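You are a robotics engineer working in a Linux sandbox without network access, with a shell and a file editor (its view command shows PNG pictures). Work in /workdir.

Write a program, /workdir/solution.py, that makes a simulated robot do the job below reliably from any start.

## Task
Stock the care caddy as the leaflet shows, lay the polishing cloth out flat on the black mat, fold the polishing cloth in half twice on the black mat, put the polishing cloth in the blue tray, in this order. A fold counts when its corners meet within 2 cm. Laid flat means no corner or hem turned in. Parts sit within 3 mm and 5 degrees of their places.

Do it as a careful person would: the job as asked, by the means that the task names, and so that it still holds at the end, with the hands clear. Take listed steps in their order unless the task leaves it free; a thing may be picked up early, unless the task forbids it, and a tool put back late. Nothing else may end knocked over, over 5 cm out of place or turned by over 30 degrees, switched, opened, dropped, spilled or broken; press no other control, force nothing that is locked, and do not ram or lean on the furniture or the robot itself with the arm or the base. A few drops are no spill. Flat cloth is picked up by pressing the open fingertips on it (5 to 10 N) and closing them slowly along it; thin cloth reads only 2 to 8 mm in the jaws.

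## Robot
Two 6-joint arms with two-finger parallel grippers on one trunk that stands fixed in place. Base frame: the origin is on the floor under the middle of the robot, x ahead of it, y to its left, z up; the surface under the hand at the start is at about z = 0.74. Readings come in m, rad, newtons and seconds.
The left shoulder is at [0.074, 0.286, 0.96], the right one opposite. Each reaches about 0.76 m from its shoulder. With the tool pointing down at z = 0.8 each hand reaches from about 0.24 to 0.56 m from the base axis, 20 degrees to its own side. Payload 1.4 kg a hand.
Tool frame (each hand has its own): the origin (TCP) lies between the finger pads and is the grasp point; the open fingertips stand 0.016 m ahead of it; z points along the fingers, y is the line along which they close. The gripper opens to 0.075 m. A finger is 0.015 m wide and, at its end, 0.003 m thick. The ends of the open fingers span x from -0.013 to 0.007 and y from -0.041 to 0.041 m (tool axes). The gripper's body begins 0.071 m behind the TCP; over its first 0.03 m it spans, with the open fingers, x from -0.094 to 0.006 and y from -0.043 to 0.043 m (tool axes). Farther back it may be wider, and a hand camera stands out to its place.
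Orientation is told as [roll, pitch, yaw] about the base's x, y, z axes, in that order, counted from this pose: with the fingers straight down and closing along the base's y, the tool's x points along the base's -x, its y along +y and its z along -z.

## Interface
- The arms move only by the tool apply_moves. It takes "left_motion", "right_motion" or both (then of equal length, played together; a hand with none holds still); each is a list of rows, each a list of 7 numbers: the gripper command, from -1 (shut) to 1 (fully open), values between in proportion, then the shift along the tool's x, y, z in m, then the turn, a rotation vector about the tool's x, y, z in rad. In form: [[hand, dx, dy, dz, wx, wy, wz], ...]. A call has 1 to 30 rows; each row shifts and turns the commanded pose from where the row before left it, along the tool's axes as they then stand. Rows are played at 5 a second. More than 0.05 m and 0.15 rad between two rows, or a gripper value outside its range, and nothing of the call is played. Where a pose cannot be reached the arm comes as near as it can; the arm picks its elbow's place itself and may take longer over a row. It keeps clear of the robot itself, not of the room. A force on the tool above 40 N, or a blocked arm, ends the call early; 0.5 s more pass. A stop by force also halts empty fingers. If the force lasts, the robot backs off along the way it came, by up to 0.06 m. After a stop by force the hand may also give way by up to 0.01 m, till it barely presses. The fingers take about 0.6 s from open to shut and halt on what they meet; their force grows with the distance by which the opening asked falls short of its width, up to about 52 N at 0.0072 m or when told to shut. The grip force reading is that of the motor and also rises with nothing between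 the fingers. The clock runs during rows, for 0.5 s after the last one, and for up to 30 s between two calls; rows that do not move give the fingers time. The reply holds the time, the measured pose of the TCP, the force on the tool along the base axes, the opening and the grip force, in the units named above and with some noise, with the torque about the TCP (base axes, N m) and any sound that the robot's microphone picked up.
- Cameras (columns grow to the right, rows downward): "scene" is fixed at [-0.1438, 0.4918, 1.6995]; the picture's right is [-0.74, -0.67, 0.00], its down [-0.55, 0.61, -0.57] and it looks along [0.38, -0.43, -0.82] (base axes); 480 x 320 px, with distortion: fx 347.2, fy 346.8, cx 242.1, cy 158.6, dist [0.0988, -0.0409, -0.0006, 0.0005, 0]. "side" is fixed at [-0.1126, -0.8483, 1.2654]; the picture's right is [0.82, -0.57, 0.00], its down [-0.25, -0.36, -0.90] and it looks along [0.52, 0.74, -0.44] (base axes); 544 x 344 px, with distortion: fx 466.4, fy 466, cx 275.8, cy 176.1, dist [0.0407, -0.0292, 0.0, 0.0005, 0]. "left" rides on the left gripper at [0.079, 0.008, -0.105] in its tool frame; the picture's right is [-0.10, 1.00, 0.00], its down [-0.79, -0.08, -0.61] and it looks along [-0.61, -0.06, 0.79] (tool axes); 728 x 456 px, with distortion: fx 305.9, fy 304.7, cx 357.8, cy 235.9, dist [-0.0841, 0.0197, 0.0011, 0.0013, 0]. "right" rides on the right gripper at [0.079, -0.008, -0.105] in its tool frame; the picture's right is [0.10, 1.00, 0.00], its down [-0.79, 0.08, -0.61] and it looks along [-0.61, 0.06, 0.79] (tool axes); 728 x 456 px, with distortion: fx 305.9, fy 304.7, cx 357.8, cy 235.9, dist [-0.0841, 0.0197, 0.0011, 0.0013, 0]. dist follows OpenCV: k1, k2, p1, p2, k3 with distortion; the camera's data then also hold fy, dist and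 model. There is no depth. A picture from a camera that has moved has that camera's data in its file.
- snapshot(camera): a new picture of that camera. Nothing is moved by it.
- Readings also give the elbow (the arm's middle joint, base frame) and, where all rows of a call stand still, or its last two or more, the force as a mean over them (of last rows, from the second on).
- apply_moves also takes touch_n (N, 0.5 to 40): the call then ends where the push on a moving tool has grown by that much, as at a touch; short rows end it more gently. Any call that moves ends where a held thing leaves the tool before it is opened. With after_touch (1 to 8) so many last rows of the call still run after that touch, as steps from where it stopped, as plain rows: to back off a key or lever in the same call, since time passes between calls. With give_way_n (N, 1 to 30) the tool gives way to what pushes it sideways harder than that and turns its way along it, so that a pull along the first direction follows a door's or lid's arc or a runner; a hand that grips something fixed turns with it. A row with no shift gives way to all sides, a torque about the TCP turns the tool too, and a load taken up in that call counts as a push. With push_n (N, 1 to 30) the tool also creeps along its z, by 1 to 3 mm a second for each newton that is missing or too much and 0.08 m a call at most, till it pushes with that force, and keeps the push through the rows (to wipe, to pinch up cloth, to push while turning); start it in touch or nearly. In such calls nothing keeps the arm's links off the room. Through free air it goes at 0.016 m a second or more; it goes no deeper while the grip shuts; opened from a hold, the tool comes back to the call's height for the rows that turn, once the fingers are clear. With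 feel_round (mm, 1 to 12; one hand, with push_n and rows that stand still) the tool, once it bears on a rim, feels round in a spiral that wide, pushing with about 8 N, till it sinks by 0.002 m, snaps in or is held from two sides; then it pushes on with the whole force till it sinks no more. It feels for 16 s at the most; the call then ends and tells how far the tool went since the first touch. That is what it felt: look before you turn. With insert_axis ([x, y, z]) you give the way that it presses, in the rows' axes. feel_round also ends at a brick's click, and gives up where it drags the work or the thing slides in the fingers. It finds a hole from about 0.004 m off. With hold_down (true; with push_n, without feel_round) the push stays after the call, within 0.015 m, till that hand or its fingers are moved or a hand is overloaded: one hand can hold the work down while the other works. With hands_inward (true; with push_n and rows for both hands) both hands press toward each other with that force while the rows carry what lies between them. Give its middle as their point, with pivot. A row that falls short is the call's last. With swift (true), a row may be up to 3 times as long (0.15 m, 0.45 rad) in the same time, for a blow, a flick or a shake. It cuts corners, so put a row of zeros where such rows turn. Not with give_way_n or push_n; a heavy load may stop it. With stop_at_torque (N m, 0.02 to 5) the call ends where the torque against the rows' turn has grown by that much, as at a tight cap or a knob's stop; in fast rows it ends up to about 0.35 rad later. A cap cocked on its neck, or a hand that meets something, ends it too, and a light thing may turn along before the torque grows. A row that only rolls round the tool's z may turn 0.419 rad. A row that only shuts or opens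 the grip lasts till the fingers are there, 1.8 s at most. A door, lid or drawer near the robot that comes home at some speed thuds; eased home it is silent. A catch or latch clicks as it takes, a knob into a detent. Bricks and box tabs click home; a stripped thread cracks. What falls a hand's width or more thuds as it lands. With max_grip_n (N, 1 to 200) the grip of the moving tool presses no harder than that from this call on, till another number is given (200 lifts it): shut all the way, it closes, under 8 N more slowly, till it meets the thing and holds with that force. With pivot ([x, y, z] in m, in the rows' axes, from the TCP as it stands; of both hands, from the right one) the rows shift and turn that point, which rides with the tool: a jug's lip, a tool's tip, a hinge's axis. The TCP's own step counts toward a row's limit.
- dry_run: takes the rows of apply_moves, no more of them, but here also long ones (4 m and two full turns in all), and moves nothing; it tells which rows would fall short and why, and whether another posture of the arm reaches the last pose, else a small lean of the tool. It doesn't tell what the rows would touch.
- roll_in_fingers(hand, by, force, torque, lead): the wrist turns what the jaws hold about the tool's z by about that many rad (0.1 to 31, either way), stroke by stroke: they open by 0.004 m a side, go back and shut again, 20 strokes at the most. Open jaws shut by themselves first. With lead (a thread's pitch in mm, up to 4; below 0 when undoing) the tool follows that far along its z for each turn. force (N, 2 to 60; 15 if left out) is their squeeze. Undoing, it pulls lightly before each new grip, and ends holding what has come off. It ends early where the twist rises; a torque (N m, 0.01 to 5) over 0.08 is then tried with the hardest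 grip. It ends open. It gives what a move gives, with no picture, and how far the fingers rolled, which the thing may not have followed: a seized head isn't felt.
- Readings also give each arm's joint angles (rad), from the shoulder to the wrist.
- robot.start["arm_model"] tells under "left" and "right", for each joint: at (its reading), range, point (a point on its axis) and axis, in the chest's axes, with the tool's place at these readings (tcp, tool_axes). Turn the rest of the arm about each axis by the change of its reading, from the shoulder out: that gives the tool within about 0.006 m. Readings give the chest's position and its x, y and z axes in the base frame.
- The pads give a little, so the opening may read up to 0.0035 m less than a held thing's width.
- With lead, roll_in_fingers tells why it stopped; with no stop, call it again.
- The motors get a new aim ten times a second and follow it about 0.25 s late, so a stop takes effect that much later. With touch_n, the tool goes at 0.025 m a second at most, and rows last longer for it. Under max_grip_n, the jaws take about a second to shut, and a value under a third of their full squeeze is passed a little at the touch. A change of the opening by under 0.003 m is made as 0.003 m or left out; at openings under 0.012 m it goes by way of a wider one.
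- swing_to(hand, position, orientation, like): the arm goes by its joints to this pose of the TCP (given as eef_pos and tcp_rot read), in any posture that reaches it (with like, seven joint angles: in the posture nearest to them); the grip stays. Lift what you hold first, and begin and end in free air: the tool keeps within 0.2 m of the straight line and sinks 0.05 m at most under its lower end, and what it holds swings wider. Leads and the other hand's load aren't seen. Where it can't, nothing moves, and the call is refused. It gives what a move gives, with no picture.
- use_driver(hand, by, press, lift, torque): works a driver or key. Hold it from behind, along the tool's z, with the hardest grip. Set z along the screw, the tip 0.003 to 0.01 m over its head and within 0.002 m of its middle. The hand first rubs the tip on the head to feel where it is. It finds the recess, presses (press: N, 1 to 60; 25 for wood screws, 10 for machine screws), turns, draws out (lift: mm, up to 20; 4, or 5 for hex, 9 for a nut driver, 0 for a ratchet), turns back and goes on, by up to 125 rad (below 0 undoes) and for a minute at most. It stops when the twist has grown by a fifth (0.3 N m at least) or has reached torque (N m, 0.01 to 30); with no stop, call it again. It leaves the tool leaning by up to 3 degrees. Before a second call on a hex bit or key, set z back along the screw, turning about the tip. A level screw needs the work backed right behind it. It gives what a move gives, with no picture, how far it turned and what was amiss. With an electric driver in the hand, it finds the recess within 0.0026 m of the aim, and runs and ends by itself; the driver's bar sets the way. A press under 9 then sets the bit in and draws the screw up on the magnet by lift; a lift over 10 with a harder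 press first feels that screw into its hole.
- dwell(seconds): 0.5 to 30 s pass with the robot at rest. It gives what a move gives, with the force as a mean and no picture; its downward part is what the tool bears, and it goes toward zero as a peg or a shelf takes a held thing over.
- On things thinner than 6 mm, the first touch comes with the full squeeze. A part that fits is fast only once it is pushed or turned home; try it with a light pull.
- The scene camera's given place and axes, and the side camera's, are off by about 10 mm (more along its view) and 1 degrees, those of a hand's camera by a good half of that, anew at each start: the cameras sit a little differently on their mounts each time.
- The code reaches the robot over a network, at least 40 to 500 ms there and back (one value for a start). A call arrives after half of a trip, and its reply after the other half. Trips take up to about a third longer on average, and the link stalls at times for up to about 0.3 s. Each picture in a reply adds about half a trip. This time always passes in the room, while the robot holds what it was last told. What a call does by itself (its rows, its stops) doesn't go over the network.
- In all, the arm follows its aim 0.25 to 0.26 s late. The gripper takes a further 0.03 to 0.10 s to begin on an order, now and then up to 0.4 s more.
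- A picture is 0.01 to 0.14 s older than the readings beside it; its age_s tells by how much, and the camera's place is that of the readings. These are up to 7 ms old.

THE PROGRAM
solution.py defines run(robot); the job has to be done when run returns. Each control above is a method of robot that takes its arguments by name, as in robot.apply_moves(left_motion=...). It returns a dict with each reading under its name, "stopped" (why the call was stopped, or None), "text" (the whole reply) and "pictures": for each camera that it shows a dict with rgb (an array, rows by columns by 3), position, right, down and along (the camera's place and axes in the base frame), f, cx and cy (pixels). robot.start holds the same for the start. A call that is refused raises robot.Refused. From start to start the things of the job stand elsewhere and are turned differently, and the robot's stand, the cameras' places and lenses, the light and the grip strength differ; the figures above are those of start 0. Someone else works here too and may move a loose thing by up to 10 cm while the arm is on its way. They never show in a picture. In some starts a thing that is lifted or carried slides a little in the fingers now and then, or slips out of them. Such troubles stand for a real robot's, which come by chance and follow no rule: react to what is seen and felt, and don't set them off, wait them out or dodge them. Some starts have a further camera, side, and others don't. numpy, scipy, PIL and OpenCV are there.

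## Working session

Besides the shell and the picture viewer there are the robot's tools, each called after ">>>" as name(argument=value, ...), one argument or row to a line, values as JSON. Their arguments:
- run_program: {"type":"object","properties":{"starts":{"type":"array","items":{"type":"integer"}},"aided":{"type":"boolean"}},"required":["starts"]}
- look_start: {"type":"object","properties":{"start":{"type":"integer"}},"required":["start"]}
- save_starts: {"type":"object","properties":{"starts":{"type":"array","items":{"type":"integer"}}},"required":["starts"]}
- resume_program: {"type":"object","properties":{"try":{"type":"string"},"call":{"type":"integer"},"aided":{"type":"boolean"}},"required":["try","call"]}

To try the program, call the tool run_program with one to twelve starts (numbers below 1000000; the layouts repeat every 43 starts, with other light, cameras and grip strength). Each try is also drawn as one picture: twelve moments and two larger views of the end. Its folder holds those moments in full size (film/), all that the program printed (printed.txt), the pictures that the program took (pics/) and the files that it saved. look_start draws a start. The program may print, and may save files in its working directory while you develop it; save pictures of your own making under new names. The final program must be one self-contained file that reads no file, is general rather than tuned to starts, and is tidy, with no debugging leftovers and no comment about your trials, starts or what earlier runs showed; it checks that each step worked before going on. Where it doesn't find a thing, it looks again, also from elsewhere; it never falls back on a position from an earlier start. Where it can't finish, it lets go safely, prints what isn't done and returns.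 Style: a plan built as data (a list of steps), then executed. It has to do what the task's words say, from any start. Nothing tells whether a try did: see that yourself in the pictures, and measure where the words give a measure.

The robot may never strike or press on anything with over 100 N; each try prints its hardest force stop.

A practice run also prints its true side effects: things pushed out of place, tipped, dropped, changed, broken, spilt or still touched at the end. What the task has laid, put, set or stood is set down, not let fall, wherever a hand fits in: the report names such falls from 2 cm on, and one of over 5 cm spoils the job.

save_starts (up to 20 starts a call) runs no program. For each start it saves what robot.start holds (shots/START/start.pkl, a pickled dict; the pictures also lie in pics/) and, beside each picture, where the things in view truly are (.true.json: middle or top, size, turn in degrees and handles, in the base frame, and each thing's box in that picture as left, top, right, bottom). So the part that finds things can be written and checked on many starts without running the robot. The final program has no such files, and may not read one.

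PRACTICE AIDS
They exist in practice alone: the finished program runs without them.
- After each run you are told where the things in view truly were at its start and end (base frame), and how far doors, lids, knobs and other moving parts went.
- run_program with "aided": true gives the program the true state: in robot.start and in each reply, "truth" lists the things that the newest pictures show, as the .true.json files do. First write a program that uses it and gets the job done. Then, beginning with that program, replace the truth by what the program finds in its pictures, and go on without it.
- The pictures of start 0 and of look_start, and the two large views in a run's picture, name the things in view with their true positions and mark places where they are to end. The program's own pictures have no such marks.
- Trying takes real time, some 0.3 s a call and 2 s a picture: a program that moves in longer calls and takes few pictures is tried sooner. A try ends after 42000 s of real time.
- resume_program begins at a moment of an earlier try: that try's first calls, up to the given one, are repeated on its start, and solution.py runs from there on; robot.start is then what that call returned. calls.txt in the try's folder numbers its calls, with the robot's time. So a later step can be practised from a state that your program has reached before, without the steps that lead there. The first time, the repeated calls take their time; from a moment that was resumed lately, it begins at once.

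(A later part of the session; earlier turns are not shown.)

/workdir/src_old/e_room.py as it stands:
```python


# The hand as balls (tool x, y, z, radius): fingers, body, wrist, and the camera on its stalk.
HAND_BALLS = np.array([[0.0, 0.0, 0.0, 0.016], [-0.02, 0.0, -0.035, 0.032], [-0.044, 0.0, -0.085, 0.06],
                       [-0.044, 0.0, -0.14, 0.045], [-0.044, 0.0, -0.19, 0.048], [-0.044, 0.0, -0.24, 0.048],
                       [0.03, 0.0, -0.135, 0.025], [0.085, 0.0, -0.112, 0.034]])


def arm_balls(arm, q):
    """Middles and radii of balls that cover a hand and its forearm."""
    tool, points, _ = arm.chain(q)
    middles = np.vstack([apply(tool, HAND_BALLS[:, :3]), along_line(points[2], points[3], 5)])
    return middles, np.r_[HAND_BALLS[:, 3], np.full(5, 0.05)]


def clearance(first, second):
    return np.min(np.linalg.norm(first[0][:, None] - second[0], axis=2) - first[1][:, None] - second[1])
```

```bash
cd /workdir; cat src/c_view.py src/d_landmarks.py
```

```text
class View:
    """A picture with its lens, and the camera's pose (right, down, along) in the base frame."""

    def __init__(self, picture):
        self.rgb = np.ascontiguousarray(picture["rgb"], np.uint8)
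        self.height, self.width = self.rgb.shape[:2]
        self.focal = np.array([picture["f"], picture.get("fy", picture["f"])], float)
        self.centre = np.array([picture["cx"], picture["cy"]], float)
        self.dist = np.array(picture.get("dist", np.zeros(5)), float)
        axes = np.column_stack([picture["right"], picture["down"], picture["along"]])
        self.told = frame(Rotation.from_matrix(axes).as_matrix(), picture["position"])
        self.pose = self.told.copy()
        self.hidden = np.zeros((self.height, self.width), bool)
        self.images = {}

    def cached(self, convert):
        if convert not in self.images:
            self.images[convert] = convert(self.rgb)
        return self.images[convert]

    def lens(self, local):
        """Pixels of points given in the camera's own axes; nan where they are far out of sight."""
        depth = np.maximum(local[..., 2], 1e-6)
        x, y = local[..., 0] / depth, local[..., 1] / depth
        r2 = x * x + y * y
        k1, k2, p1, p2, k3 = self.dist
        gain = np.where(r2 < 4.0, 1 + r2 * (k1 + r2 * (k2 + r2 * k3)), np.nan)
        u = x * gain + 2 * p1 * x * y + p2 * (r2 + 2 * x * x)
        v = y * gain + p1 * (r2 + 2 * y * y) + 2 * p2 * x * y
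        return np.stack([u, v], -1) * self.focal + self.centre

    def project(self, points, pose=None):
        return self.lens(apply(inverse(self.pose if pose is None else pose), points))

    def local_rays(self, pixels):
        matrix = np.array([[self.focal[0], 0, self.centre[0]], [0, self.focal[1], self.centre[1]], [0, 0, 1]])
        pixels = np.asarray(pixels, float)
        flat = cv2.undistortPointsIter(pixels.reshape(-1, 1, 2), matrix, self.dist, None, None,
                                       (cv2.TERM_CRITERIA_COUNT, 20, 0)).reshape(pixels.shape)
        return np.concatenate([flat, np.ones_like(flat[..., :1])], -1)

    def rays(self, pixels):
        return self.local_rays(pixels) @ self.pose[:3, :3].T

    def on_plane(self, pixels, z):
        rays, eye = self.rays(pixels), self.pose[:3, 3]
        return eye + rays * ((z - eye[2]) / np.minimum(rays[..., 2:], -1e-6))

    def hide_balls(self, middles, radii):
        mask = np.zeros(self.hidden.shape, np.uint8)
        local = apply(inverse(self.pose), middles)
        for point, pixel, radius in zip(local, self.lens(local), radii):
            if np.isfinite(pixel).all():
                size = self.focal[0] * radius * np.linalg.norm(point) / point[2] ** 2
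                cv2.circle(mask, (round(pixel[0]), round(pixel[1])), round(size) + 3, 1, -1)
        self.hidden = self.hidden | (mask > 0)

    def covered_by(self, points, grow=0):
        """Mask of the pixels that a convex solid with these corners covers."""
        mask = np.zeros(self.hidden.shape, np.uint8)
        pixels = self.project(points)
        pixels = pixels[np.isfinite(pixels).all(axis=1)]
        if len(pixels) > 2:
            hull = cv2.convexHull(np.round(pixels).astype(np.int32))
            cv2.polylines(cv2.fillConvexPoly(mask, hull, 1), [hull], True, 1, 2 * grow + 1)
        return mask > 0

    def inside(self, pixels, margin=0):
        u, v = pixels[..., 0], pixels[..., 1]
        return (u >= margin) & (v >= margin) & (u <= self.width - 1 - margin) & (v <= self.height - 1 - margin)


def sample(image, pixels):
    """The image's values at these pixels (rows by columns by 2); zero outside."""
    pixels = np.nan_to_num(pixels, nan=-9.0).astype(np.float32)
    return cv2.remap(image, pixels[..., 0], pixels[..., 1], cv2.INTER_LINEAR, borderValue=0)


def log_colours(rgb, blur=0.8):
    return np.log(cv2.GaussianBlur(rgb.astype(np.float32), (0, 0), blur) + 8.0)


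def greenness(rgb, blur=0.8):
    logs = log_colours(rgb, blur)
    return logs[..., 1] - 0.5 * (logs[..., 0] + logs[..., 2])


def along_line(a, b, count):
    return np.asarray(a, float) + np.outer((np.arange(count) + 0.5) / count, np.subtract(b, a))


def picture_normals(project, points, tangents, outward):
    """Pixels of outline points, and unit normals there that point the way of outward."""
    pixels = project(points)
    ahead = project(points + 1e-4 * tangents) - pixels
    normals = ahead[:, ::-1] * [1, -1] / np.maximum(np.linalg.norm(ahead, axis=1, keepdims=True), 1e-12)
    flip = np.sum(normals * (project(points + 1e-4 * outward) - pixels), axis=1) < 0
    return pixels, np.where(flip[:, None], -normals, normals)


def profiles(image, pixels, normals, reach):
    """Values along each normal, from -reach to reach pixels, smoothed along the outline."""
    line = pixels[:, None] + np.arange(-reach, reach + 1)[None, :, None] * normals[:, None]
    beside = (normals[:, ::-1] * [1, -1])[:, None]
    return sum(sample(image, line + k * beside) for k in (-1.5, 0, 1.5)) / 3


def peaks(score):
    """Offset from the middle column of each row's highest value, to a fraction, and that value."""
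    rows = np.arange(len(score))
    best = np.argmax(score[:, 1:-1], axis=1) + 1
    before, top, after = score[rows, best - 1], score[rows, best], score[rows, best + 1]
    fraction = 0.5 * (after - before) / np.maximum(2 * top - before - after, 1e-9)
    real = (top >= before) & (top >= after)
    return best + np.clip(fraction, -0.5, 0.5) - (score.shape[1] - 1) / 2, np.where(real, top, 0.0)


def fit(residuals, guess, spread, scale=1.0, rounds=6):
    """Least squares that shrugs off outliers; the unknowns are held near zero by their spread."""
    x, spread = np.array(guess, float), np.asarray(spread, float)
    for _ in range(rounds):
        now = np.nan_to_num(residuals(x), nan=99.0)
        columns = [np.nan_to_num(residuals(x + 1e-6 * e), nan=99.0) - now for e in np.eye(len(x))]
        jacobian = np.array(columns).T * 1e6 * spread
        step = np.zeros(len(x))
        for _ in range(5):
            weighted = jacobian.T / (scale ** 2 + (now + jacobian @ step) ** 2)
            step = -np.linalg.solve(weighted @ jacobian + np.eye(len(x)), weighted @ now + x / spread)
        x += step * spread
        if np.abs(step).max() < 1e-3:
            break
    return x


# A finger's corners as (tool x, distance outward from its inner face, tool z).
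FINGER_TIP = np.array([[0.007, 0.0, 0.016], [0.007, 0.002, 0.016], [0.007, 0.0065, -0.011],
                       [-0.004, 0.0, 0.017], [-0.004, 0.002, 0.017], [-0.025, 0.0, -0.011], [-0.025, 0.0065, -0.011]])
FINGER_ROOT = np.array([[0.007, 0.0, -0.011], [0.007, 0.0065, -0.011], [-0.025, 0.0, -0.011], [-0.025, 0.0065, -0.011],
                        [0.007, 0.023, -0.047], [0.008, 0.023, -0.07], [0.008, 0.0, -0.07],
                        [-0.068, 0.0, -0.07], [-0.068, 0.023, -0.07]])
GRIPPER_BODY = np.array([[x, y, z] for x in (0.008, -0.094) for y in (-0.043, 0.043) for z in (-0.062, -0.11)])


def finger_points(shape, width, sign):
    return shape * [1, sign, 1] + [0, sign * width / 2, 0]


def gripper_mask(view, mount, width, grow=4):
    """Pixels in which a hand's camera sees its own gripper."""
    mask = np.zeros((view.height, view.width), np.uint8)
    solids = [finger_points(shape, width, sign) for shape in (FINGER_TIP, FINGER_ROOT) for sign in (-1, 1)]
    for solid in solids + [GRIPPER_BODY]:
        local = apply(inverse(mount), solid)
        pixels = np.nan_to_num(view.lens(local), nan=2000.0)
        cv2.fillConvexPoly(mask, cv2.convexHull(np.round(pixels).astype(np.int32)), 1)
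    return cv2.dilate(mask, cv2.getStructuringElement(cv2.MORPH_ELLIPSE, (2 * grow + 1,) * 2)) > 0


def finger_outline():
    """Points on the outline of the open fingers, with tangents and outward directions (tool axes)."""
    lines = [([0.007, 0.002, 0.016], [0.007, 0.0065, -0.011], [0, 1, 0], 12),
             ([0.007, 0.0065, -0.011], [0.007, 0.02, -0.04], [0, 1, 0], 8),
             ([0.007, 0.0, 0.016], [0.007, 0.002, 0.016], [0, 0, 1], 6),
             ([0.007, 0.0, 0.016], [-0.004, 0.0, 0.017], [0, -1, 0], 6),
             ([-0.004, 0.0, 0.017], [-0.03, 0.0, -0.0205], [0, -1, 0], 12)]
    points, tangents, outward = [], [], []
    for sign in (-1, 1):
        for a, b, out, count in lines:
            a, b = finger_points(np.array([a, b]), OPEN_WIDTH, sign)
            points.append(along_line(a, b, count))
            tangents += [unit(b - a)] * count
            outward += [np.multiply(out, [1, sign, 1])] * count
    return np.vstack(points), np.array(tangents), np.array(outward, float)


def find_mount(views, told):
    """The camera's true pose on its hand, from the dark outline of the open fingers in its pictures."""
    view = views[0]
    light = np.max([log_colours(v.rgb).max(axis=2) for v in views], axis=0)
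    points, tangents, outward = finger_outline()
    _, normals = picture_normals(lambda p: view.project(p, told), points, tangents, outward)
    across, deep = np.arange(-0.018, 0.0181, 0.0012), np.arange(-0.036, 0.0361, 0.003)
    shifts = np.stack(np.meshgrid(across, across, deep), -1).reshape(-1, 3)
    pixels = view.lens(apply(inverse(told), points)[None] - shifts[:, None])
    soft = cv2.GaussianBlur(light, (0, 0), 1.2)
    contrast = np.clip(sample(soft, pixels + 3 * normals) - sample(soft, pixels - 2 * normals), -0.5, 0.5)
    six = np.r_[shifts[np.argmax(contrast.sum(axis=1))], 0, 0, 0]
    for reach in (5, 3):
        pixels, normals = picture_normals(lambda p: view.project(p, told @ nudge(six)), points, tangents, outward)
        offset, strength = peaks(np.gradient(profiles(np.exp(light / 2), pixels, normals, reach), axis=1))
        seen, keep = pixels + offset[:, None] * normals, strength > 0.2
        six = fit(lambda x: np.sum((view.project(points, told @ nudge(x)) - seen) * normals, axis=1)[keep],
                  six, [0.03] * 3 + [0.004] * 3, scale=0.7)
    return told @ nudge(six)


MAT_HALF = np.array([0.185, 0.19])
CADDY_HALF = np.array([0.068, 0.088])
CADDY_Z = 0.766
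# The leaflet's plan: each part's hole as (x, y, radius) from the caddy's middle, x away from the robot.
HOLES = {"floor oil bottle": (0.028, 0.045, 0.020), "beeswax jar": (0.028, -0.032, 0.028),
         "felt buffer": (-0.036, 0.054, 0.023), "light stain pot": (-0.040, -0.008, 0.016),
         "dark stain pot": (-0.040, -0.060, 0.016)}


def circle(count):
    angles = np.linspace(0, 2 * math.pi, count, endpoint=False)
    return np.column_stack([np.cos(angles), np.sin(angles), np.zeros(count)])


def rectangle(half, z, count):
    """Points round a level rectangle, with tangents and outward directions."""
    corners = np.column_stack([np.array([[1, 1], [-1, 1], [-1, -1], [1, -1]]) * half, np.full(4, z)])
    sides = list(zip(corners, np.roll(corners, -1, axis=0)))
    tangents = np.repeat([unit(b - a) for a, b in sides], count, axis=0)
    return np.vstack([along_line(a, b, count) for a, b in sides]), tangents, np.cross(tangents, UP)


def level_frame(place):
    return frame(rot([0, 0, place[2]]), [place[0], place[1], 0])


def level_grid(place, half, step, z):
    """A grid on a level plane round a place (x, y, turn); rows run along its x."""
    x, y = np.meshgrid(*[np.arange(-round(h / step), round(h / step) + 1) * step for h in half], indexing="ij")
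    return apply(level_frame(place), np.stack([x, y, np.full_like(x, z)], -1))


def woodiness(rgb):
    logs = log_colours(rgb, 1.0)
    return logs[..., 0] - 0.5 * (logs[..., 1] + logs[..., 2])


class Mat:
    """The black mat: dull inside, green all round."""

    half, z = MAT_HALF, MAT_Z

    def __init__(self, place):
        self.place = np.array(place, float)

    def outline(self, eye):
        points, tangents, outward = rectangle(self.half, self.z, 45)
        points[np.sum((eye - points) * outward, axis=1) > 0, 2] = TABLE_Z
        return points, tangents, outward

    def edges(self, view, pixels, normals, reach):
        green = profiles(view.cached(greenness), pixels, normals, reach)
        rise = np.gradient(ndimage.gaussian_filter1d(green, 1.5 if reach > 4 else 0.6, axis=1), axis=1)
        tinted = np.abs(profiles(view.cached(yellowness), pixels, normals, reach)) > 0.45
        return rise * ~ndimage.maximum_filter1d(tinted, 7, axis=1) / (0.01 if reach > 4 else 0.014)


class Caddy:
    """The wooden caddy: its top face is redder than its holes, its sides and the table."""

    half, z = CADDY_HALF, CADDY_Z

    def __init__(self, place):
        self.place = np.array(place, float)
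        self.empty = set(HOLES)

    def outline(self, eye):
        pieces = [rectangle(self.half, self.z, 20)]
        ring = circle(20)
        for name in sorted(self.empty):
            x, y, radius = HOLES[name]
            pieces.append(([x, y, self.z] + radius * ring, np.cross(ring, UP), -ring))
        return [np.vstack(column) for column in zip(*pieces)]

    def edges(self, view, pixels, normals, reach):
        red = profiles(view.cached(red_root), pixels, normals, reach)
        return -np.gradient(ndimage.gaussian_filter1d(red, 1.0 if reach > 4 else 0.3, axis=1), axis=1) / 0.16


def yellowness(rgb):
    logs = log_colours(rgb)
    return 0.5 * (logs[..., 0] + logs[..., 1]) - logs[..., 2]


def red_root(rgb):
    return np.sqrt(cv2.GaussianBlur(rgb[..., 0].astype(np.float32), (0, 0), 0.7))


def match_rectangle(view, image, half, z, centre, window, turns, cap, gap):
    """Best place of a rectangle outside of which the image is higher; returns its score and (x, y, turn)."""
    step = gap / 2
    hx, hy = np.round(half / step).astype(int)
    known = (~view.hidden).astype(np.float32)
    best = (0.0, None)
    for turn in turns:
        grid = level_grid([*centre, turn], half + window + gap, step, z)
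        pixels = view.project(grid)
        values, seen = sample(image, pixels), sample(known, pixels) > 0.99
        total = 0.0
        for axis, (reach, length) in enumerate([(hx, hy), (hy, hx)]):
            rise = (np.roll(values, -2, axis) - np.roll(values, 2, axis)) * np.roll(seen, 2, axis) * np.roll(seen, -2, axis)
            rise = ndimage.uniform_filter1d(np.clip(rise / cap, -1, 1), 2 * length + 1, axis=1 - axis, mode="constant")
            rise = ndimage.uniform_filter1d(rise, 3, axis=axis)
            total = total + np.roll(rise, -reach, axis) - np.roll(rise, reach, axis)
        inner = (slice(hx + 2, -hx - 2), slice(hy + 2, -hy - 2))
        at = np.unravel_index(np.argmax(total[inner]), total[inner].shape)
        if total[inner][at] > best[0]:
            best = (float(total[inner][at]), np.r_[grid[inner][at][:2], turn])
    return best


def sight(view, landmark, place, reaches, spread):
    """Shifts the hand (tool axes) till the landmark's outline lies on the picture's edges.

    Returns the shift, what the picture tells about it (an information matrix) and the share of points that fit."""
    level = level_frame(place)
    free = (~view.hidden).astype(np.float32)
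    six = np.zeros(6)
    for reach in reaches:
        camera = view.tool @ nudge(six) @ view.mount
        points, tangents, outward = landmark.outline(apply(inverse(level), camera[:3, 3]))
        pixels, normals = picture_normals(lambda p: view.project(apply(level, p), camera), points, tangents, outward)
        keep = view.inside(pixels, 3) & (sample(free, pixels[None])[0] > 0.99)
        if keep.sum() < 15:
            return None
        points, pixels, normals = apply(level, points[keep]), pixels[keep], normals[keep]
        clear = ndimage.minimum_filter1d(profiles(free, pixels, normals, reach) > 0.99, 5, axis=1)
        offset, strength = peaks(landmark.edges(view, pixels, normals, reach) * clear)
        strong = strength > 1
        if strong.sum() < 15:
            return None
        points, normals, seen = points[strong], normals[strong], (pixels + offset[:, None] * normals)[strong]

        def misses(x):
            return np.sum((view.project(points, view.tool @ nudge(x) @ view.mount) - seen) * normals, axis=1)

        six = fit(misses, six, spread, scale=max(0.6, reach / 5), rounds=3)
    now = misses(six)
    good = np.abs(now) < 1.2
    jacobian = np.array([misses(six + 1e-6 * e) - now for e in np.eye(6)]).T[good] * 1e6
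    return six, jacobian.T @ jacobian, good.sum() / keep.sum()
```

```bash
cd /workdir; cat src/e_calibration.py src/e_room.py src/f_cell.py
```

```text
class ArmModel:
    """Where a hand and its camera truly are: joint offsets, sag and the camera's seat, learnt from pictures."""

    SPREAD = np.array([0.02, 0.04, 0.05, 0.05, 0.04, 0.05, 0.0015, 0.0015, 0.002] + [0.0005] * 3 + [0.01] * 3)
    USUAL_SAG = np.array([0.001, 0.0015, 0.004])
    PLAY = np.array([0.0015] * 3 + [0.004] * 3)

    def __init__(self, hand, first_view):
        self.hand, self.arm = hand, hand.arm
        self.told_mount = inverse(self.arm.first) @ first_view.told
        self.finger_mount = find_mount([first_view], self.told_mount)
        self.errors = np.zeros(len(self.SPREAD))

    def loads(self, q):
        """Weight's torque on the shoulder, the elbow and the wrist."""
        tool, points, axes = self.arm.chain(q)
        masses = [(1.2, (points[1] + points[2]) / 2), (1.0, (points[2] + points[3]) / 2),
                  (0.4, points[4]), (0.9, (points[5] + tool[:3, 3]) / 2)]
        return np.array([sum(axes[j] @ np.cross(at - points[j], [0, 0, -9.81 * mass]) for mass, at in masses[j - 1:])
                         for j in (1, 2, 3)])

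    def bend(self, loads, errors):
        return errors[:6] + np.r_[0, (self.USUAL_SAG + errors[6:9]) * loads, 0, 0]

    def mount(self, errors=None):
        tips = frame(np.eye(3), FINGER_TIP[0])
        return tips @ nudge((self.errors if errors is None else errors)[9:]) @ inverse(tips) @ self.finger_mount

    def true_pose(self, read, q):
        return self.arm.forward(q + self.bend(self.loads(q), self.errors)) @ inverse(self.arm.forward(q)) @ read

    def now(self):
        return self.true_pose(self.hand.pose, self.hand.q)

    def reading_for(self, pose):
        """The pose to command so that the hand truly stands at this one."""
        q = self.arm.solve(pose, self.arm.range[2, 0])
        return self.arm.nearest(self.arm.forward(q - self.bend(self.loads(q), self.errors)))

    def allows(self, q):
        return self.arm.allows(q - self.errors[:6], 0.06)

    def settle(self, view):
        """Gives a picture of this hand's camera its best known pose."""
        view.tool = self.true_pose(view.read, view.q)
        view.mount = self.mount()
        view.pose = view.tool @ view.mount

    def adopt(self, view):
        view.side, view.q, view.opening = self.hand.side, self.hand.q.copy(), self.hand.width
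        view.read = view.told @ inverse(self.told_mount)
        view.hidden = gripper_mask(view, self.finger_mount, view.opening)
        self.settle(view)
        return view


class Calibration:
    """Both arms' errors and the landmarks' places, fitted to all sightings so far."""

    def __init__(self, rig):
        start = rig.robot.start["pictures"]
        self.arms = {side: ArmModel(rig.hands[side], View(start[side])) for side in SIDES}
        self.sightings = []

    def note(self, view, landmark, six, information, place):
        """Keeps where the camera stood towards a landmark; the joints' play limits how much that counts."""
        model = self.arms[view.side]
        limited = information - information @ np.linalg.solve(np.diag(model.PLAY ** -2) + information, information)
        values, vectors = np.linalg.eigh(limited)
        self.sightings.append(dict(
            side=view.side, landmark=landmark, q=view.q, loads=model.loads(view.q),
            rest=inverse(model.arm.forward(view.q)) @ view.read, mount=view.mount,
            camera=inverse(level_frame(place)) @ view.tool @ nudge(six) @ view.mount,
            weight=(vectors * np.sqrt(np.maximum(values, 0))).T))

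    def refit(self):
        landmarks = list({id(s["landmark"]): s["landmark"] for s in self.sightings}.values())
        size = len(ArmModel.SPREAD)
        first = {side: i * size for i, side in enumerate(SIDES)}
        places = np.array([landmark.place for landmark in landmarks])
        known = {}

        def misses(x):
            rows = []
            for i, s in enumerate(self.sightings):
                model, errors = self.arms[s["side"]], x[first[s["side"]]:][:size]
                n = landmarks.index(s["landmark"])
                place = places[n] + x[2 * size + 3 * n:][:3]
                key = (i, errors.tobytes(), place.tobytes())
                if key not in known:
                    camera = model.arm.forward(s["q"] + model.bend(s["loads"], errors)) @ s["rest"] @ model.mount(errors)
                    miss = s["mount"] @ inverse(level_frame(place) @ s["camera"]) @ camera @ inverse(s["mount"])
                    known[key] = s["weight"] @ np.r_[miss[:3, 3], cv2.Rodrigues(miss[:3, :3])[0].ravel()]
                rows.append(known[key])
            return np.concatenate(rows) / 2

        guess = np.r_[self.arms["left"].errors, self.arms["right"].errors, np.zeros(places.size)]
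        spread = np.r_[ArmModel.SPREAD, ArmModel.SPREAD, np.full(places.size, 0.1)]
        x = fit(lambda x: 4 * misses(x), guess, spread * 1.0, scale=2.0, rounds=3)
        for side in SIDES:
            self.arms[side].errors = x[first[side]:][:size]
        for landmark, place in zip(landmarks, places + x[2 * size:].reshape(-1, 3)):
            landmark.place = place
        return misses(x) * 2


# Balls (x, y, z, radius; tool axes) that cover a finger from its inner face outward, and the rest of the hand.
FINGER_BALLS = np.array([[x, y, z, radius] for xs, y, z, radius in [
    ((0.004, -0.002), 0.0, 0.013, 0.003), ((0.003, -0.005, -0.012), 0.001, 0.0, 0.004),
    ((0.002, -0.010, -0.022), 0.003, -0.013, 0.005), ((-0.001, -0.017, -0.033), 0.008, -0.03, 0.008),
    ((-0.004, -0.026, -0.046), 0.012, -0.052, 0.012)] for x in xs])
HAND_BALLS = np.array([[x, y, -0.083, 0.021] for x in (-0.012, -0.044, -0.076) for y in (-0.03, 0.0, 0.03)] + [
    [-0.044, 0.0, -0.11, 0.042], [-0.044, 0.0, -0.166, 0.045], [-0.044, 0.0, -0.216, 0.05],
    [0.03, 0.0, -0.135, 0.022], [0.085, 0.0, -0.115, 0.026]])
FINGER_BALL_COUNT = 2 * len(FINGER_BALLS)
ARMS_MARGIN = 0.018


def arm_balls(arm, q, width):
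    """Middles and radii of balls that cover a hand and its forearm, at one set of joint angles or several."""
    fingers = [FINGER_BALLS * [1, sign, 1, 1] + [0, sign * width / 2, 0, 0] for sign in (-1, 1)]
    balls = np.vstack(fingers + [HAND_BALLS])
    tool, points, _ = arm.chain(q)
    elbow, wrist = points[..., 2:3, :], points[..., 3:4, :]
    forearm = elbow + np.linspace(0, 1, 5)[:, None] * (wrist - elbow)
    return np.concatenate([apply(tool, balls[:, :3]), forearm], -2), np.r_[balls[:, 3], 0.06, 0.042, 0.042, 0.042, 0.04]


def between(first, second):
    """The least room between the balls of two arms, for each of their postures."""
    distances = np.linalg.norm(first[0][..., :, None, :] - second[0][..., None, :, :], axis=-1)
    return np.min(distances - first[1][:, None] - second[1], axis=(-2, -1)) - ARMS_MARGIN


def beyond(offsets):
    """Distance from a solid, given how far a point lies outside each of its faces."""
    return np.linalg.norm(np.maximum(offsets, 0), axis=-1) + np.minimum(offsets.max(axis=-1), 0)


class Block:
    def __init__(self, pose, half):
        self.pose, self.half = pose, np.array(half, float)

    def distance(self, points):
        return beyond(np.abs(apply(inverse(self.pose), points)) - self.half)

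    def corners(self):
        return apply(self.pose, self.half * [[x, y, z] for x in (-1, 1) for y in (-1, 1) for z in (-1, 1)])


class Post:
    """An upright cylinder."""

    def __init__(self, top, radius):
        self.top, self.radius = np.array(top, float), radius

    def distance(self, points):
        off = points - self.top
        return beyond(np.stack([np.hypot(off[..., 0], off[..., 1]) - self.radius, off[..., 2]], -1))

    def corners(self):
        return np.vstack([at_height(self.top, z) + self.radius * circle(10) for z in (TABLE_Z, self.top[2])])


class Room:
    """What the arms must keep clear of."""

    def __init__(self):
        self.things = {"robot": Block(frame(np.eye(3), [-0.037, 0.0, 0.66]), (0.2, 0.425, 0.2))}

    def clearance(self, balls, skip=()):
        middles, radii = balls
        least = middles[..., 2] - radii - MAT_Z
        least[..., :FINGER_BALL_COUNT] += 0.025
        for name, thing in self.things.items():
            if name not in skip:
                least = np.minimum(least, thing.distance(middles) - radii)
        return least.min(axis=-1)


class Cell:
    """The robot in true coordinates: moves, pictures and the lie of the table."""

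    def __init__(self, robot):
        self.rig = Rig(robot)
        self.hands = self.rig.hands
        self.calibration = Calibration(self.rig)
        self.arms = self.calibration.arms
        self.room = Room()
        self.mat = None

    def pose(self, side):
        return self.arms[side].now()

    def tips(self, side):
        return tips_of(self.pose(side))

    def radial(self, side, point):
        return heading(np.asarray(point[:2]) - self.hands[side].arm.base[:2])

    def balls(self, side, poses, width):
        arm = self.hands[side].arm
        return arm_balls(arm, arm.solve(poses), width)

    def bulk(self, side, q, width):
        """The arm's balls both where it truly is and where the robot takes it to be, at one posture or several."""
        model = self.arms[side]
        q = np.atleast_2d(q)
        return arm_balls(model.arm, np.stack([q, q - model.bend(model.loads(q.mean(axis=0)), model.errors)]), width)

    def bulk_at(self, side, poses, width):
        return self.bulk(side, self.hands[side].arm.solve(np.array(poses)), width)

    def room_at(self, side, poses, width, skip=()):
        """How much room the arm has at a pose, or at each of several; -1 where it cannot get there."""
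        arm = self.hands[side].arm
        q = arm.solve(poses)
        return np.where(self.arms[side].allows(q), self.room.clearance(arm_balls(arm, q, width), skip), -1.0)

    def leaning(self, side, point, axes, least=0.0, width=0.0):
        """The pose with the fingertips at this point that leans out from these axes no more than it must."""
        leans = least + np.radians(np.arange(0, 86, 5))
        poses = with_tips_at(point, rot(np.outer(leans, level(self.radial(side, point) - math.pi / 2))) @ axes)
        fitting = np.flatnonzero(self.room_at(side, poses, width) > 0.004)
        return poses[fitting[0]] if len(fitting) else None

    def above(self, side, pose, height):
        """A pose drawn back from this one by that height, leaning out if the arm's reach asks for it."""
        back = -height * unit(pose[:3, 2] - UP)
        found = self.leaning(side, tips_of(pose) + back, pose[:3, :3])
        return self.hands[side].arm.nearest(shifted(pose, back)) if found is None else found

    def stance(self, side, point, yaw=None, least=0.0):
        yaw = self.radial(side, point) if yaw is None else yaw
        pose = self.leaning(side, np.array(point, float), tool_axes(yaw), least)
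        if pose is None:
            raise Trouble(f"the {side} hand cannot reach {np.round(point, 2)}")
        return pose

    def home(self, side):
        middle = 0.0 if self.mat is None else self.mat.place[1]
        return self.stance(side, [0.27, middle + self.hands[side].sign * 0.42, 0.98])

    def move(self, goals, grips=None, **options):
        """Moves the hands to true poses, or through lists of them. Returns why it stopped early, or None."""
        readings = {side: [self.arms[side].reading_for(pose) for pose in (goal if isinstance(goal, list) else [goal])]
                    for side, goal in goals.items()}
        return self.rig.go(readings, grips, **options)

    def shift(self, shifts, grips=None, **options):
        return self.rig.go({side: shifted(self.hands[side].goal, by) for side, by in shifts.items()}, grips, **options)

    def set_grips(self, grips, rows=1):
        paths = {}
        for side, grip in grips.items():
            hand = self.hands[side]
            paths[side] = [(hand.goal, g) for g in np.linspace(hand.grip, grip, rows + 1)[1:]]
        return self.rig.play(paths)

    def sweep(self, side, poses):
        """The arm's postures all along its way, by its joints, through these poses."""
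        q = self.hands[side].arm.solve(np.array(poses))
        return np.vstack([np.linspace(a, b, 12) for a, b in zip(q, q[1:])])

    def way(self, side, start, goal, width):
        """The shortest of a few ways between two poses that keeps clear of the room."""
        ways = [[goal]]
        for height in (0.86, 0.92, 0.98):
            up, over = [self.leaning(side, at_height(tips_of(pose), max(height, tips_of(pose)[2])), pose[:3, :3], width=width)
                        for pose in (start, goal)]
            ways += [[pose for pose in via if pose is not None] + [goal] for via in ([up], [over], [up, over])]
        ways.append(ways[-1][:1] + [self.home(side)] + ways[-1][1:])
        rooms = []
        for way in ways:
            room = self.room.clearance(arm_balls(self.hands[side].arm, self.sweep(side, [start] + way), width))
            if room.min() > min(0.02, room[0], room[-1]) - 0.002:
                return way
            rooms.append(room.min())
        return ways[int(np.argmax(rooms))]

    def schedule(self, goals, widths):
        """Stages, each a way for one hand or both, that take the hands to their goals clear of each other."""
        orders = [[goals]] + [[{side: goals[side]} for side in order] for order in (list(goals), list(goals)[::-1])]
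        for side in SIDES:
            orders.append([{side: self.home(side)}] + [{s: goals[s]} for s in (other_side(side), side) if s in goals])
        tried = []
        for order in orders:
            now, stages, room = {side: self.pose(side) for side in SIDES}, [], []
            for stage in order:
                ways = {side: self.way(side, now[side], goal, widths[side]) for side, goal in stage.items()}
                legs = max(len(way) for way in ways.values())
                ends = {**now, **stage}
                sweeps = [self.sweep(side, ([now[side]] + ways.get(side, []) + [ends[side]] * legs)[:legs + 1]) for side in SIDES]
                room += list(between(*[self.bulk(side, q, widths[side]) for side, q in zip(SIDES, sweeps)]).min(axis=0))
                now = ends
                stages.append(ways)
            if min(room) > min(0.015, room[0], room[-1]) - 0.002:
                return stages
            tried.append((min(room), stages))
        return max(tried, key=lambda t: t[0])[1]

    def travel(self, goals, widths=None, speed=0.25, rest=0):
        """Takes the hands through free air to these poses, with their fingers at these widths."""
        grips = {side: grip_for(width) for side, width in (widths or {}).items()}
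        for _ in range(3):
            spans = {side: max(hand.width, (widths or {}).get(side, 0.0)) for side, hand in self.hands.items()}
            for stage in self.schedule(goals, spans):
                if self.move(stage, grips, speed=speed, rest=rest, by_joints=True, persist=True):
                    self.shift({side: [0, hand.sign * 0.03, 0.02] for side, hand in self.hands.items()})
                    break
            if all(np.dot(gap(self.pose(side), goal), (1, 0.2)) < 0.03 for side, goal in goals.items()):
                return
        raise Hindered("a hand could not get to where it was sent")

    def look(self, side):
        view = self.arms[side].adopt(View(self.rig.picture(side)))
        other = other_side(side)
        view.hide_balls(*self.balls(other, self.pose(other), self.hands[other].width))
        return view

    def find_mat(self, view, centre, window):
        turns = np.radians(np.arange(-15, 16, 3))
        return match_rectangle(view, view.cached(greenness), MAT_HALF, MAT_Z, centre, window, turns, 0.12, 0.016)

    def survey(self):
        """Finds the mat, and learns both arms' errors from views of it."""
        views = [self.arms[side].adopt(View(self.rig.robot.start["pictures"][side])) for side in SIDES]
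        self.mat = Mat(max((self.find_mat(view, (0.42, 0.0), 0.25) for view in views), key=lambda m: m[0])[1])
        middle = self.mat.place
        for back, out, z, lean, turn in [(0.10, 0.20, 0.95, 0, -45), (0.12, 0.13, 1.06, 15, -10),
                                         (0.16, 0.14, 0.93, 0, 30), (-0.02, 0.20, 0.95, 0, -55)]:
            goals = {}
            for side, hand in self.hands.items():
                point = [max(middle[0] - back, 0.27), middle[1] + hand.sign * out, z - 0.016]
                yaw = self.radial(side, point) + hand.sign * math.radians(turn)
                goals[side] = self.stance(side, point, yaw, math.radians(lean))
            self.travel(goals, rest=1)
            views += [self.look(side) for side in SIDES]
        for view in views:
            score, place = self.find_mat(view, middle[:2], 0.06)
            seen = score > 0.9 and sight(view, self.mat, place, (25, 14, 8, 4, 3), [0.02] * 3 + [0.05] * 3)
            if seen and seen[2] > 0.5:
                self.calibration.note(view, self.mat, *seen[:2], place)
        self.calibration.refit()
        self.calibration.sightings.clear()
        for view in views:
            self.arms[view.side].settle(view)
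            seen = sight(view, self.mat, self.mat.place, (12, 6, 3), [0.01] * 3 + [0.02] * 3)
            if seen and seen[2] > 0.5:
                self.calibration.note(view, self.mat, *seen[:2], self.mat.place)
        self.calibration.refit()
        for view in views:
            self.arms[view.side].settle(view)
        return views
```

```bash
cd /workdir; cat src/g_cloth_sight.py src/h_cloth_hands.py
```

```text
class Tip:
    """A pointed place on the cloth's outline."""

    def __init__(self, point, inward, angle, blunt, arms):
        self.point, self.inward, self.angle, self.blunt, self.arms = point, inward, angle, blunt, arms


class Footprint:
    """The cloth as seen from above, put together from pictures."""

    STEP = 0.001

    def __init__(self, views, centre, half, z, things=()):
        self.grid = level_grid([*centre[:2], 0], (half, half), self.STEP, z)
        self.z = z
        lowest = np.full(self.grid.shape[:2], np.inf, np.float32)
        for view in views:
            pixels = view.project(self.grid)
            hidden = np.any([view.hidden] + [view.covered_by(thing.corners(), 4) for thing in things], axis=0)
            seen = sample((~hidden).astype(np.float32), pixels) > 0.99
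            lowest = np.where(seen, np.minimum(lowest, sample(view.cached(clothiness), pixels)), lowest)
        self.known = np.isfinite(lowest)
        self.values = np.where(self.known, lowest, 0).astype(np.float32)
        mask = cv2.morphologyEx((self.values > 1).astype(np.uint8), cv2.MORPH_OPEN, np.ones((2, 2), np.uint8))
        count, labels, stats, middles = cv2.connectedComponentsWithStats(mask)
        self.area, self.outline = 0.0, np.zeros((0, 3))
        if count > 1:
            self.mask = ndimage.binary_fill_holes(labels == 1 + np.argmax(stats[1:, cv2.CC_STAT_AREA]))
            self.area = self.mask.sum() * self.STEP ** 2
            self.middle = self.grid[self.mask].mean(axis=0)
            self.trace()

    def trace(self):
        """The outline, anticlockwise at even steps, and which of its points are truly the cloth's edge."""
        contour = max(cv2.findContours(self.mask.astype(np.uint8), cv2.RETR_EXTERNAL, cv2.CHAIN_APPROX_NONE)[0], key=len)[:, 0]
        free = ndimage.binary_erosion(self.known, iterations=3)[contour[:, 1], contour[:, 0]]
        points = ndimage.gaussian_filter1d(self.grid[contour[:, 1], contour[:, 0]], 1.0, axis=0, mode="wrap")
        if np.cross(points - self.middle, np.roll(points, -1, axis=0) - self.middle)[:, 2].sum() < 0:
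            points, free = points[::-1], free[::-1]
        run = np.r_[0, np.cumsum(np.linalg.norm(np.diff(points, axis=0, append=points[:1]), axis=1))]
        at = np.arange(0, run[-1], self.STEP)
        self.outline = np.column_stack([np.interp(at, run, np.r_[column, column[0]]) for column in points.T])
        self.free = np.interp(at, run, np.r_[free, free[0]]) > 0.99

    def straight_run(self, index, way, tolerance=0.004):
        """How far the outline runs straight on from a point."""
        count = len(self.outline)
        best = 0.0
        for length in range(20, min(320, count // 2), 5):
            piece = self.outline[(index + way * np.arange(3, length)) % count, :2]
            off = (piece - piece[0]) @ (unit(piece[-1] - piece[0])[::-1] * [1, -1])
            if np.ptp(off) > tolerance + 0.02 * length * self.STEP:
                break
            best = length * self.STEP
        return best

    def tips(self, span=22, widest=2.3):
        count = len(self.outline)
        if count < 6 * span:
            return []
        back, ahead = (np.roll(self.outline, k, axis=0) - self.outline for k in (span, -span))
        angles = np.arctan2(np.cross(ahead, back)[:, 2], np.sum(ahead * back, axis=1)) % (2 * math.pi)
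        sharpest = angles == ndimage.minimum_filter1d(angles, 2 * span + 1, mode="wrap")
        clear = ndimage.minimum_filter1d(self.free, span + 1, mode="wrap")
        found = []
        for i in np.flatnonzero(sharpest & clear & (angles < widest)):
            inward, angle = unit(unit(back[i]) + unit(ahead[i])), angles[i]
            around = (i + np.arange(-8, 9)) % count
            i = around[np.argmin(self.outline[around] @ inward)]
            short = [unit(self.outline[(i + k) % count] - self.outline[i]) for k in (-6, 6)]
            blunt = math.acos(np.clip(short[0] @ short[1], -1, 1))
            found.append(Tip(self.outline[i], inward, angle, blunt, [self.straight_run(i, way) for way in (-1, 1)]))
        return found


def clothiness(rgb):
    """Over 1 where the picture shows the yellow cloth."""
    yellow = yellowness(rgb)
    logs = log_colours(rgb)
    tint = np.median(np.append(yellow[(np.abs(yellow) < 0.25) & (np.abs(greenness(rgb)) < 0.1)], 0.0))
    glare = np.clip((np.exp(logs[..., :2].min(axis=2)) - 215) / 30, 0, 1)
    needed = 0.30 - 0.24 * glare
    return (np.minimum((yellow - tint) / needed, 3) * (logs[..., 0] > logs[..., 1] - 0.1)).astype(np.float32)


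class Grasp:
    """A place to pinch the cloth, the way into the cloth from there, and the tip that it was measured from."""

    def __init__(self, point, inward, tip=None):
        self.point, self.inward, self.tip = np.array(point, float), inward, tip


class Track:
    """One hand's way with the cloth: its poses from the pinch on, and its yaw at the end."""

    def __init__(self, side, grasp, cost, poses, yaw, turn):
        self.side, self.grasp, self.cost, self.poses, self.yaw = side, grasp, cost, poses, yaw
        self.inward = rot(turn * UP) @ grasp.inward


class ClothHands:
    """Pinching the cloth, hanging it and laying it down."""

    WIDTH, FORCE, DEPTH = 0.045, 7.0, 0.026
    HANG = 0.265

    def __init__(self, cell):
        self.cell, self.hands = cell, cell.hands
        self.middle = at_height(cell.mat.place, MAT_Z)

    def surface(self, point):
        return MAT_Z if np.all(np.abs(point[:2] - self.middle[:2]) < MAT_HALF + 0.01) else TABLE_Z

    def grasp(self, tip, depth=DEPTH):
        point = tip.point + depth * tip.inward
        return Grasp(at_height(point, self.surface(point)), tip.inward, tip.point)

    def holds(self, side):
        return self.hands[side].grip < -0.9 and 0.0005 < self.hands[side].width < 0.03

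    def on_table(self, side, point, yaws):
        """For each yaw, the least lean (nan if there is none) at which both fingertips can stand on this point."""
        leans = np.radians([0, 8, 16, -8, 24, 32, -16, 40])
        poses = with_tips_at(point, tool_axes(np.asarray(yaws, float)[:, None], leans))
        fitting = (self.cell.room_at(side, poses, self.WIDTH + 0.01) > 0.002) & (
            self.cell.room_at(side, raised(poses, 0.025), self.WIDTH) > 0.002)
        return np.where(fitting.any(axis=1), leans[fitting.argmax(axis=1)], np.nan)

    def options(self, side, grasp, ridge=None):
        """Ways to pinch, as (cost, yaw, lean); best with the ridge between the fingers along the given heading."""
        ridge = heading(grasp.inward) if ridge is None else ridge
        radial = self.cell.radial(side, grasp.point)
        yaws = radial + wrap(ridge - radial + np.radians(np.arange(0, 360, 15)))
        return sorted((0.5 * abs(wrap(yaw - ridge, math.pi)) + 0.8 * abs(lean) + 0.1 * abs(yaw - radial), yaw, lean)
                      for yaw, lean in zip(yaws, self.on_table(side, grasp.point, yaws)) if np.isfinite(lean))

    def along(self, side, stations, yaw, lean, turn):
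        """Poses through stations (point, share of the turn done); the last stands on the table. None if out of reach."""
        poses = []
        for point, share in stations[:-1]:
            poses.append(self.cell.leaning(side, point, tool_axes(yaw + share * turn, lean * max(0.0, 1 - 2 * share))))
            if poses[-1] is None:
                return None
        end = stations[-1][0]
        last = self.on_table(side, end, [yaw + turn])[0]
        if np.isfinite(last):
            return poses + [with_tips_at(end, tool_axes(yaw + turn, last))]
        last = self.cell.leaning(side, end + 0.008 * UP, tool_axes(yaw + turn), width=0.03)
        return None if last is None else poses + [last]

    def track(self, side, grasp, option, stations, turn):
        cost, yaw, lean = option
        poses = self.along(side, stations, yaw, lean, turn)
        if poses:
            cost += 0.8 * math.acos(min(1.0, -poses[-1][2, 2])) + 3 * abs(poses[-1][2, 1])
            return Track(side, grasp, cost, [with_tips_at(grasp.point, tool_axes(yaw, lean))] + poses, yaw + turn, turn)

    def best_pair(self, tracks):
        """Of each hand's tracks the cheapest two that keep clear of each other, or None."""
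        bulks = {}
        for pair in sorted(((a, b) for a in tracks["left"] for b in tracks["right"] if a and b), key=lambda p: p[0].cost + p[1].cost):
            for track in pair:
                if track not in bulks:
                    bulks[track] = self.cell.bulk_at(track.side, track.poses, self.WIDTH)
            if between(*(bulks[track] for track in pair)).min() > 0.012:
                return pair
        return None

    def footprint(self, views, centre, half, z=MAT_Z + 0.003):
        return Footprint(views, centre, half, z, [thing for name, thing in self.cell.room.things.items() if name in HOLES or name == "caddy"])

    def overview(self):
        goals = {side: self.cell.stance(side, [self.middle[0] - 0.08, self.middle[1] + hand.sign * 0.13, 0.99], -hand.sign * 0.45)
                 for side, hand in self.hands.items()}
        self.cell.travel(goals, dict.fromkeys(SIDES, OPEN_WIDTH), rest=1)
        return self.footprint([self.cell.look(side) for side in SIDES], self.middle, 0.3)

    def aim(self, grasps, poses):
        """Brings the open fingers over their places, looks again from close by, and returns the poses put right."""
        cell, poses = self.cell, dict(poses)
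        cell.travel({side: cell.above(side, pose, 0.065) for side, pose in poses.items()}, dict.fromkeys(poses, self.WIDTH), rest=1)
        for side, grasp in grasps.items():
            if grasp.tip is not None:
                tips = self.footprint([cell.look(side)], grasp.tip, 0.09, grasp.tip[2]).tips()
                offsets = [tip.point - grasp.tip for tip in tips if apart(tip.point, grasp.tip) < 0.025]
                poses[side] = shifted(poses[side], min(offsets, key=np.linalg.norm, default=0.0))
        return poses

    def pinch(self, poses):
        """Presses the open fingertips on the cloth, closes them and lifts a little. Returns the hands that hold it."""
        cell = self.cell
        cell.move({side: [raised(pose, 0.018), pose] for side, pose in poses.items()}, speed=0.12, rest=1)
        deeper = {side: np.clip((self.FORCE - self.hands[side].force[2]) / 450, -0.012, 0.012) for side in poses}
        grips = [grip_for(width) for width in np.linspace(self.WIDTH, 0.006, 5)] + [-1.0]
        cell.rig.play({side: [(raised(self.hands[side].goal, -deeper[side]), grip) for grip in grips] for side in poses})
        cell.move({side: cell.above(side, pose, 0.04) for side, pose in poses.items()}, dict.fromkeys(poses, -1.0), speed=0.12, persist=True)
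        return [side for side in poses if self.holds(side)]

    def take(self, tracks):
        """Pinches with each hand, once more with any that missed; true if all hold."""
        missed = {track.side: track for track in tracks}
        for extra in (0.0, 0.008):
            poses = self.aim({side: track.grasp for side, track in missed.items()},
                             {side: shifted(track.poses[0], extra * track.grasp.inward) for side, track in missed.items()})
            held = self.pinch(poses)
            missed = {side: track for side, track in missed.items() if side not in held}
            if not missed:
                return True
        self.put_down()
        return False

    def let_go(self, inwards):
        """Opens the fingers on the table, the inner one staying where it is, and lifts them."""
        paths = {}
        for side, inward in inwards.items():
            closing = self.cell.pose(side)[:3, 1] * [1, 1, 0]
            away = -self.WIDTH / 2 * (closing @ inward) * closing
            goal = self.hands[side].goal
            paths[side] = [(shifted(goal, share * away), grip_for(share * self.WIDTH)) for share in (0.25, 0.5, 0.75, 1, 1)]
        self.cell.rig.play(paths)
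        self.cell.move({side: self.cell.above(side, self.cell.pose(side), 0.06) for side in inwards},
                       dict.fromkeys(inwards, grip_for(self.WIDTH)), persist=True)

    def put_down(self):
        """Lowers whatever the hands hold to the table below them, and opens them."""
        holding = [side for side in SIDES if self.holds(side)]
        if holding:
            self.cell.move({side: raised(self.cell.pose(side), MAT_Z + 0.008 - self.cell.tips(side)[2]) for side in holding}, persist=True)
            self.let_go(dict.fromkeys(holding, np.zeros(3)))

    def stretch(self):
        """Draws the hands apart till the cloth is taut between them; returns their distance."""
        def spread():
            return apart(self.cell.tips("left"), self.cell.tips("right"))

        asked = spread()
        while asked < 0.44 and all(self.holds(side) for side in SIDES):
            stopped = self.cell.shift({side: [0, hand.sign * 0.012, 0] for side, hand in self.hands.items()}, speed=0.1)
            asked += 0.024
            pull = (self.hands["right"].force[1] - self.hands["left"].force[1]) / 2
            if stopped or (asked - spread() > 0.015 and pull > 2.3) or asked - spread() > 0.035:
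                return spread() - 0.006 - 0.002 * max(pull - 2, 0)
        return spread()

    @staticmethod
    def descent(start, end, hang):
        """Points from which a hanging cloth lands with its tail at start, and is drawn out and dragged on to end."""
        along, length = unit((end - start) * [1, 1, 0]), apart(start, end)
        profile = [(0.0, 1.08), (0.04, 0.92), (0.2, 0.76), (0.55, 0.5), (0.88, 0.25), (1.04, 0.13)]
        points = [at_height(start + min(run * hang, length - 0.03) * along, MAT_Z + rise * hang) for run, rise in profile]
        return points + [at_height(end - 0.008 * along, MAT_Z + 0.018), end]

    def laying(self, width, way):
        """The way of the middle between the hands as they lay down a cloth held this wide."""
        x, slack = self.middle[0], max(MAT_HALF[1] - width / 2 - 0.05, 0.0)
        y = np.clip(0.02, self.middle[1] - slack, self.middle[1] + slack)
        start, end = (x + 0.195, max(x - 0.145, 0.225)) if way < 0 else (max(x - 0.26, 0.2), min(x + 0.15, max(x + 0.105, 0.56)))
        return self.descent(np.array([start, y, 0.0]), np.array([end, y, MAT_Z + 0.001]), self.HANG)

    def plan_spread(self, first, second, bulk, width):
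        """The cheapest way (cost, tracks, way) to take the cloth by two places, turn it square and lay it, or None."""
        plans = []
        for pair in ((first, second), (second, first)):
            edge = pair[0].point - pair[1].point
            swing = wrap(math.pi / 2 - heading(edge))
            if abs(swing) > 2.1:
                continue
            options = [self.options(side, grasp)[:9] for side, grasp in zip(SIDES, pair)]
            lean_of_bulk = np.cross(unit(edge), bulk - pair[1].point)[2]
            for way in (1, -1):
                laying = self.laying(width, way)
                low, top = (pair[0].point + pair[1].point) / 2, at_height(laying[0] - [max(laying[0][0] - 0.55, 0), 0, 0], 1.07)
                tracks = {}
                for side, grasp, choices in zip(SIDES, pair, options):
                    sign = self.hands[side].sign
                    stations = [(at_height(low + share * (top - low), low[2] + share ** 0.6 * (top[2] - low[2]))
                                 + sign * (0.5 - 0.04 * share) * rot(share * swing * UP) @ edge, share)
                                for share in (0.15, 0.4, 0.7, 1.0)]
                    stations += [(point + [0, sign * width / 2, 0], 1.0) for point in laying]
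                    askew = wrap(heading(grasp.inward) - heading(-sign * edge))
                    turn = swing + np.clip(askew, -1.0, 1.0) - askew
                    tracks[side] = [self.track(side, grasp, option, stations, turn) for option in choices]
                best = self.best_pair(tracks)
                if best:
                    plans.append((best[0].cost + best[1].cost + 0.3 * abs(swing) + np.clip(-way * lean_of_bulk * 60, 0, 3), best, way))
        return min(plans, key=lambda plan: plan[0], default=None)

    def hang(self, tracks):
        """Takes the cloth up taut between both hands; returns the taut width, or None if it was not picked up."""
        if not self.take(tracks):
            return None
        self.cell.move({track.side: track.poses[1:5] for track in tracks}, persist=True)
        return self.stretch()

    def lay(self, tracks, width, way):
        laying = self.laying(width, way)
        poses = {track.side: self.along(track.side, [(point + [0, self.hands[track.side].sign * width / 2, 0], 1.0) for point in laying],
                                        track.yaw, 0, 0) for track in tracks}
        if None in poses.values():
            poses = {track.side: track.poses[5:] for track in tracks}
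        self.cell.move({side: way[0] for side, way in poses.items()}, speed=0.14, persist=True)
        self.cell.move({side: way[1:] for side, way in poses.items()}, speed=0.16, persist=True)
        self.let_go({track.side: track.inward for track in tracks})

    def plan_drape(self, grasp, hang=0.37):
        """The cheapest track on which to hang the cloth from one place and draw it out across the mat, or None."""
        tracks = []
        for side in SIDES:
            other = other_side(side)
            parked = self.cell.bulk_at(other, self.cell.home(other), 0.0)
            options = self.options(side, grasp)[:5]
            for direction in np.radians([-90, -110, -130, -70, 90, 110, 130, 70]):
                along, turn = level(direction), wrap(direction + math.pi - heading(grasp.inward))
                end = self.middle + 0.004 * UP + 0.45 * hang * along + [np.clip(0.40 - self.middle[0], -0.05, 0.05), 0, 0]
                descent = self.descent(end - 1.25 * hang * along, end, hang)
                tail = np.array([at_height(point, MAT_Z + 0.01) for point in descent[:3]])
                snags = sum(thing.distance(tail).min() < 0.02 for thing in self.cell.room.things.values())
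                stations = [(at_height(grasp.point + share * (descent[0] - grasp.point), grasp.point[2] + share ** 0.5 * hang), share)
                            for share in (0.1, 0.35, 0.65)] + [(point, 1.0) for point in descent]
                for option in options:
                    for part in (1.0, 0.5):
                        track = self.track(side, grasp, option, stations, part * turn)
                        if track and between(self.cell.bulk_at(side, track.poses, 0.0), parked).min() > 0.012:
                            track.cost += (1.1 - part) * abs(turn) + snags + abs(along[0]) / 2
                            tracks.append(track)
                            break
        return min(tracks, key=lambda track: track.cost, default=None)

    def drape(self, track):
        other = other_side(track.side)
        self.cell.travel({other: self.cell.home(other)}, {other: 0.0})
        if not self.take([track]):
            return False
        self.cell.move({track.side: track.poses[1:]}, persist=True)
        held = self.holds(track.side)
        self.let_go({track.side: track.inward})
        return held
```

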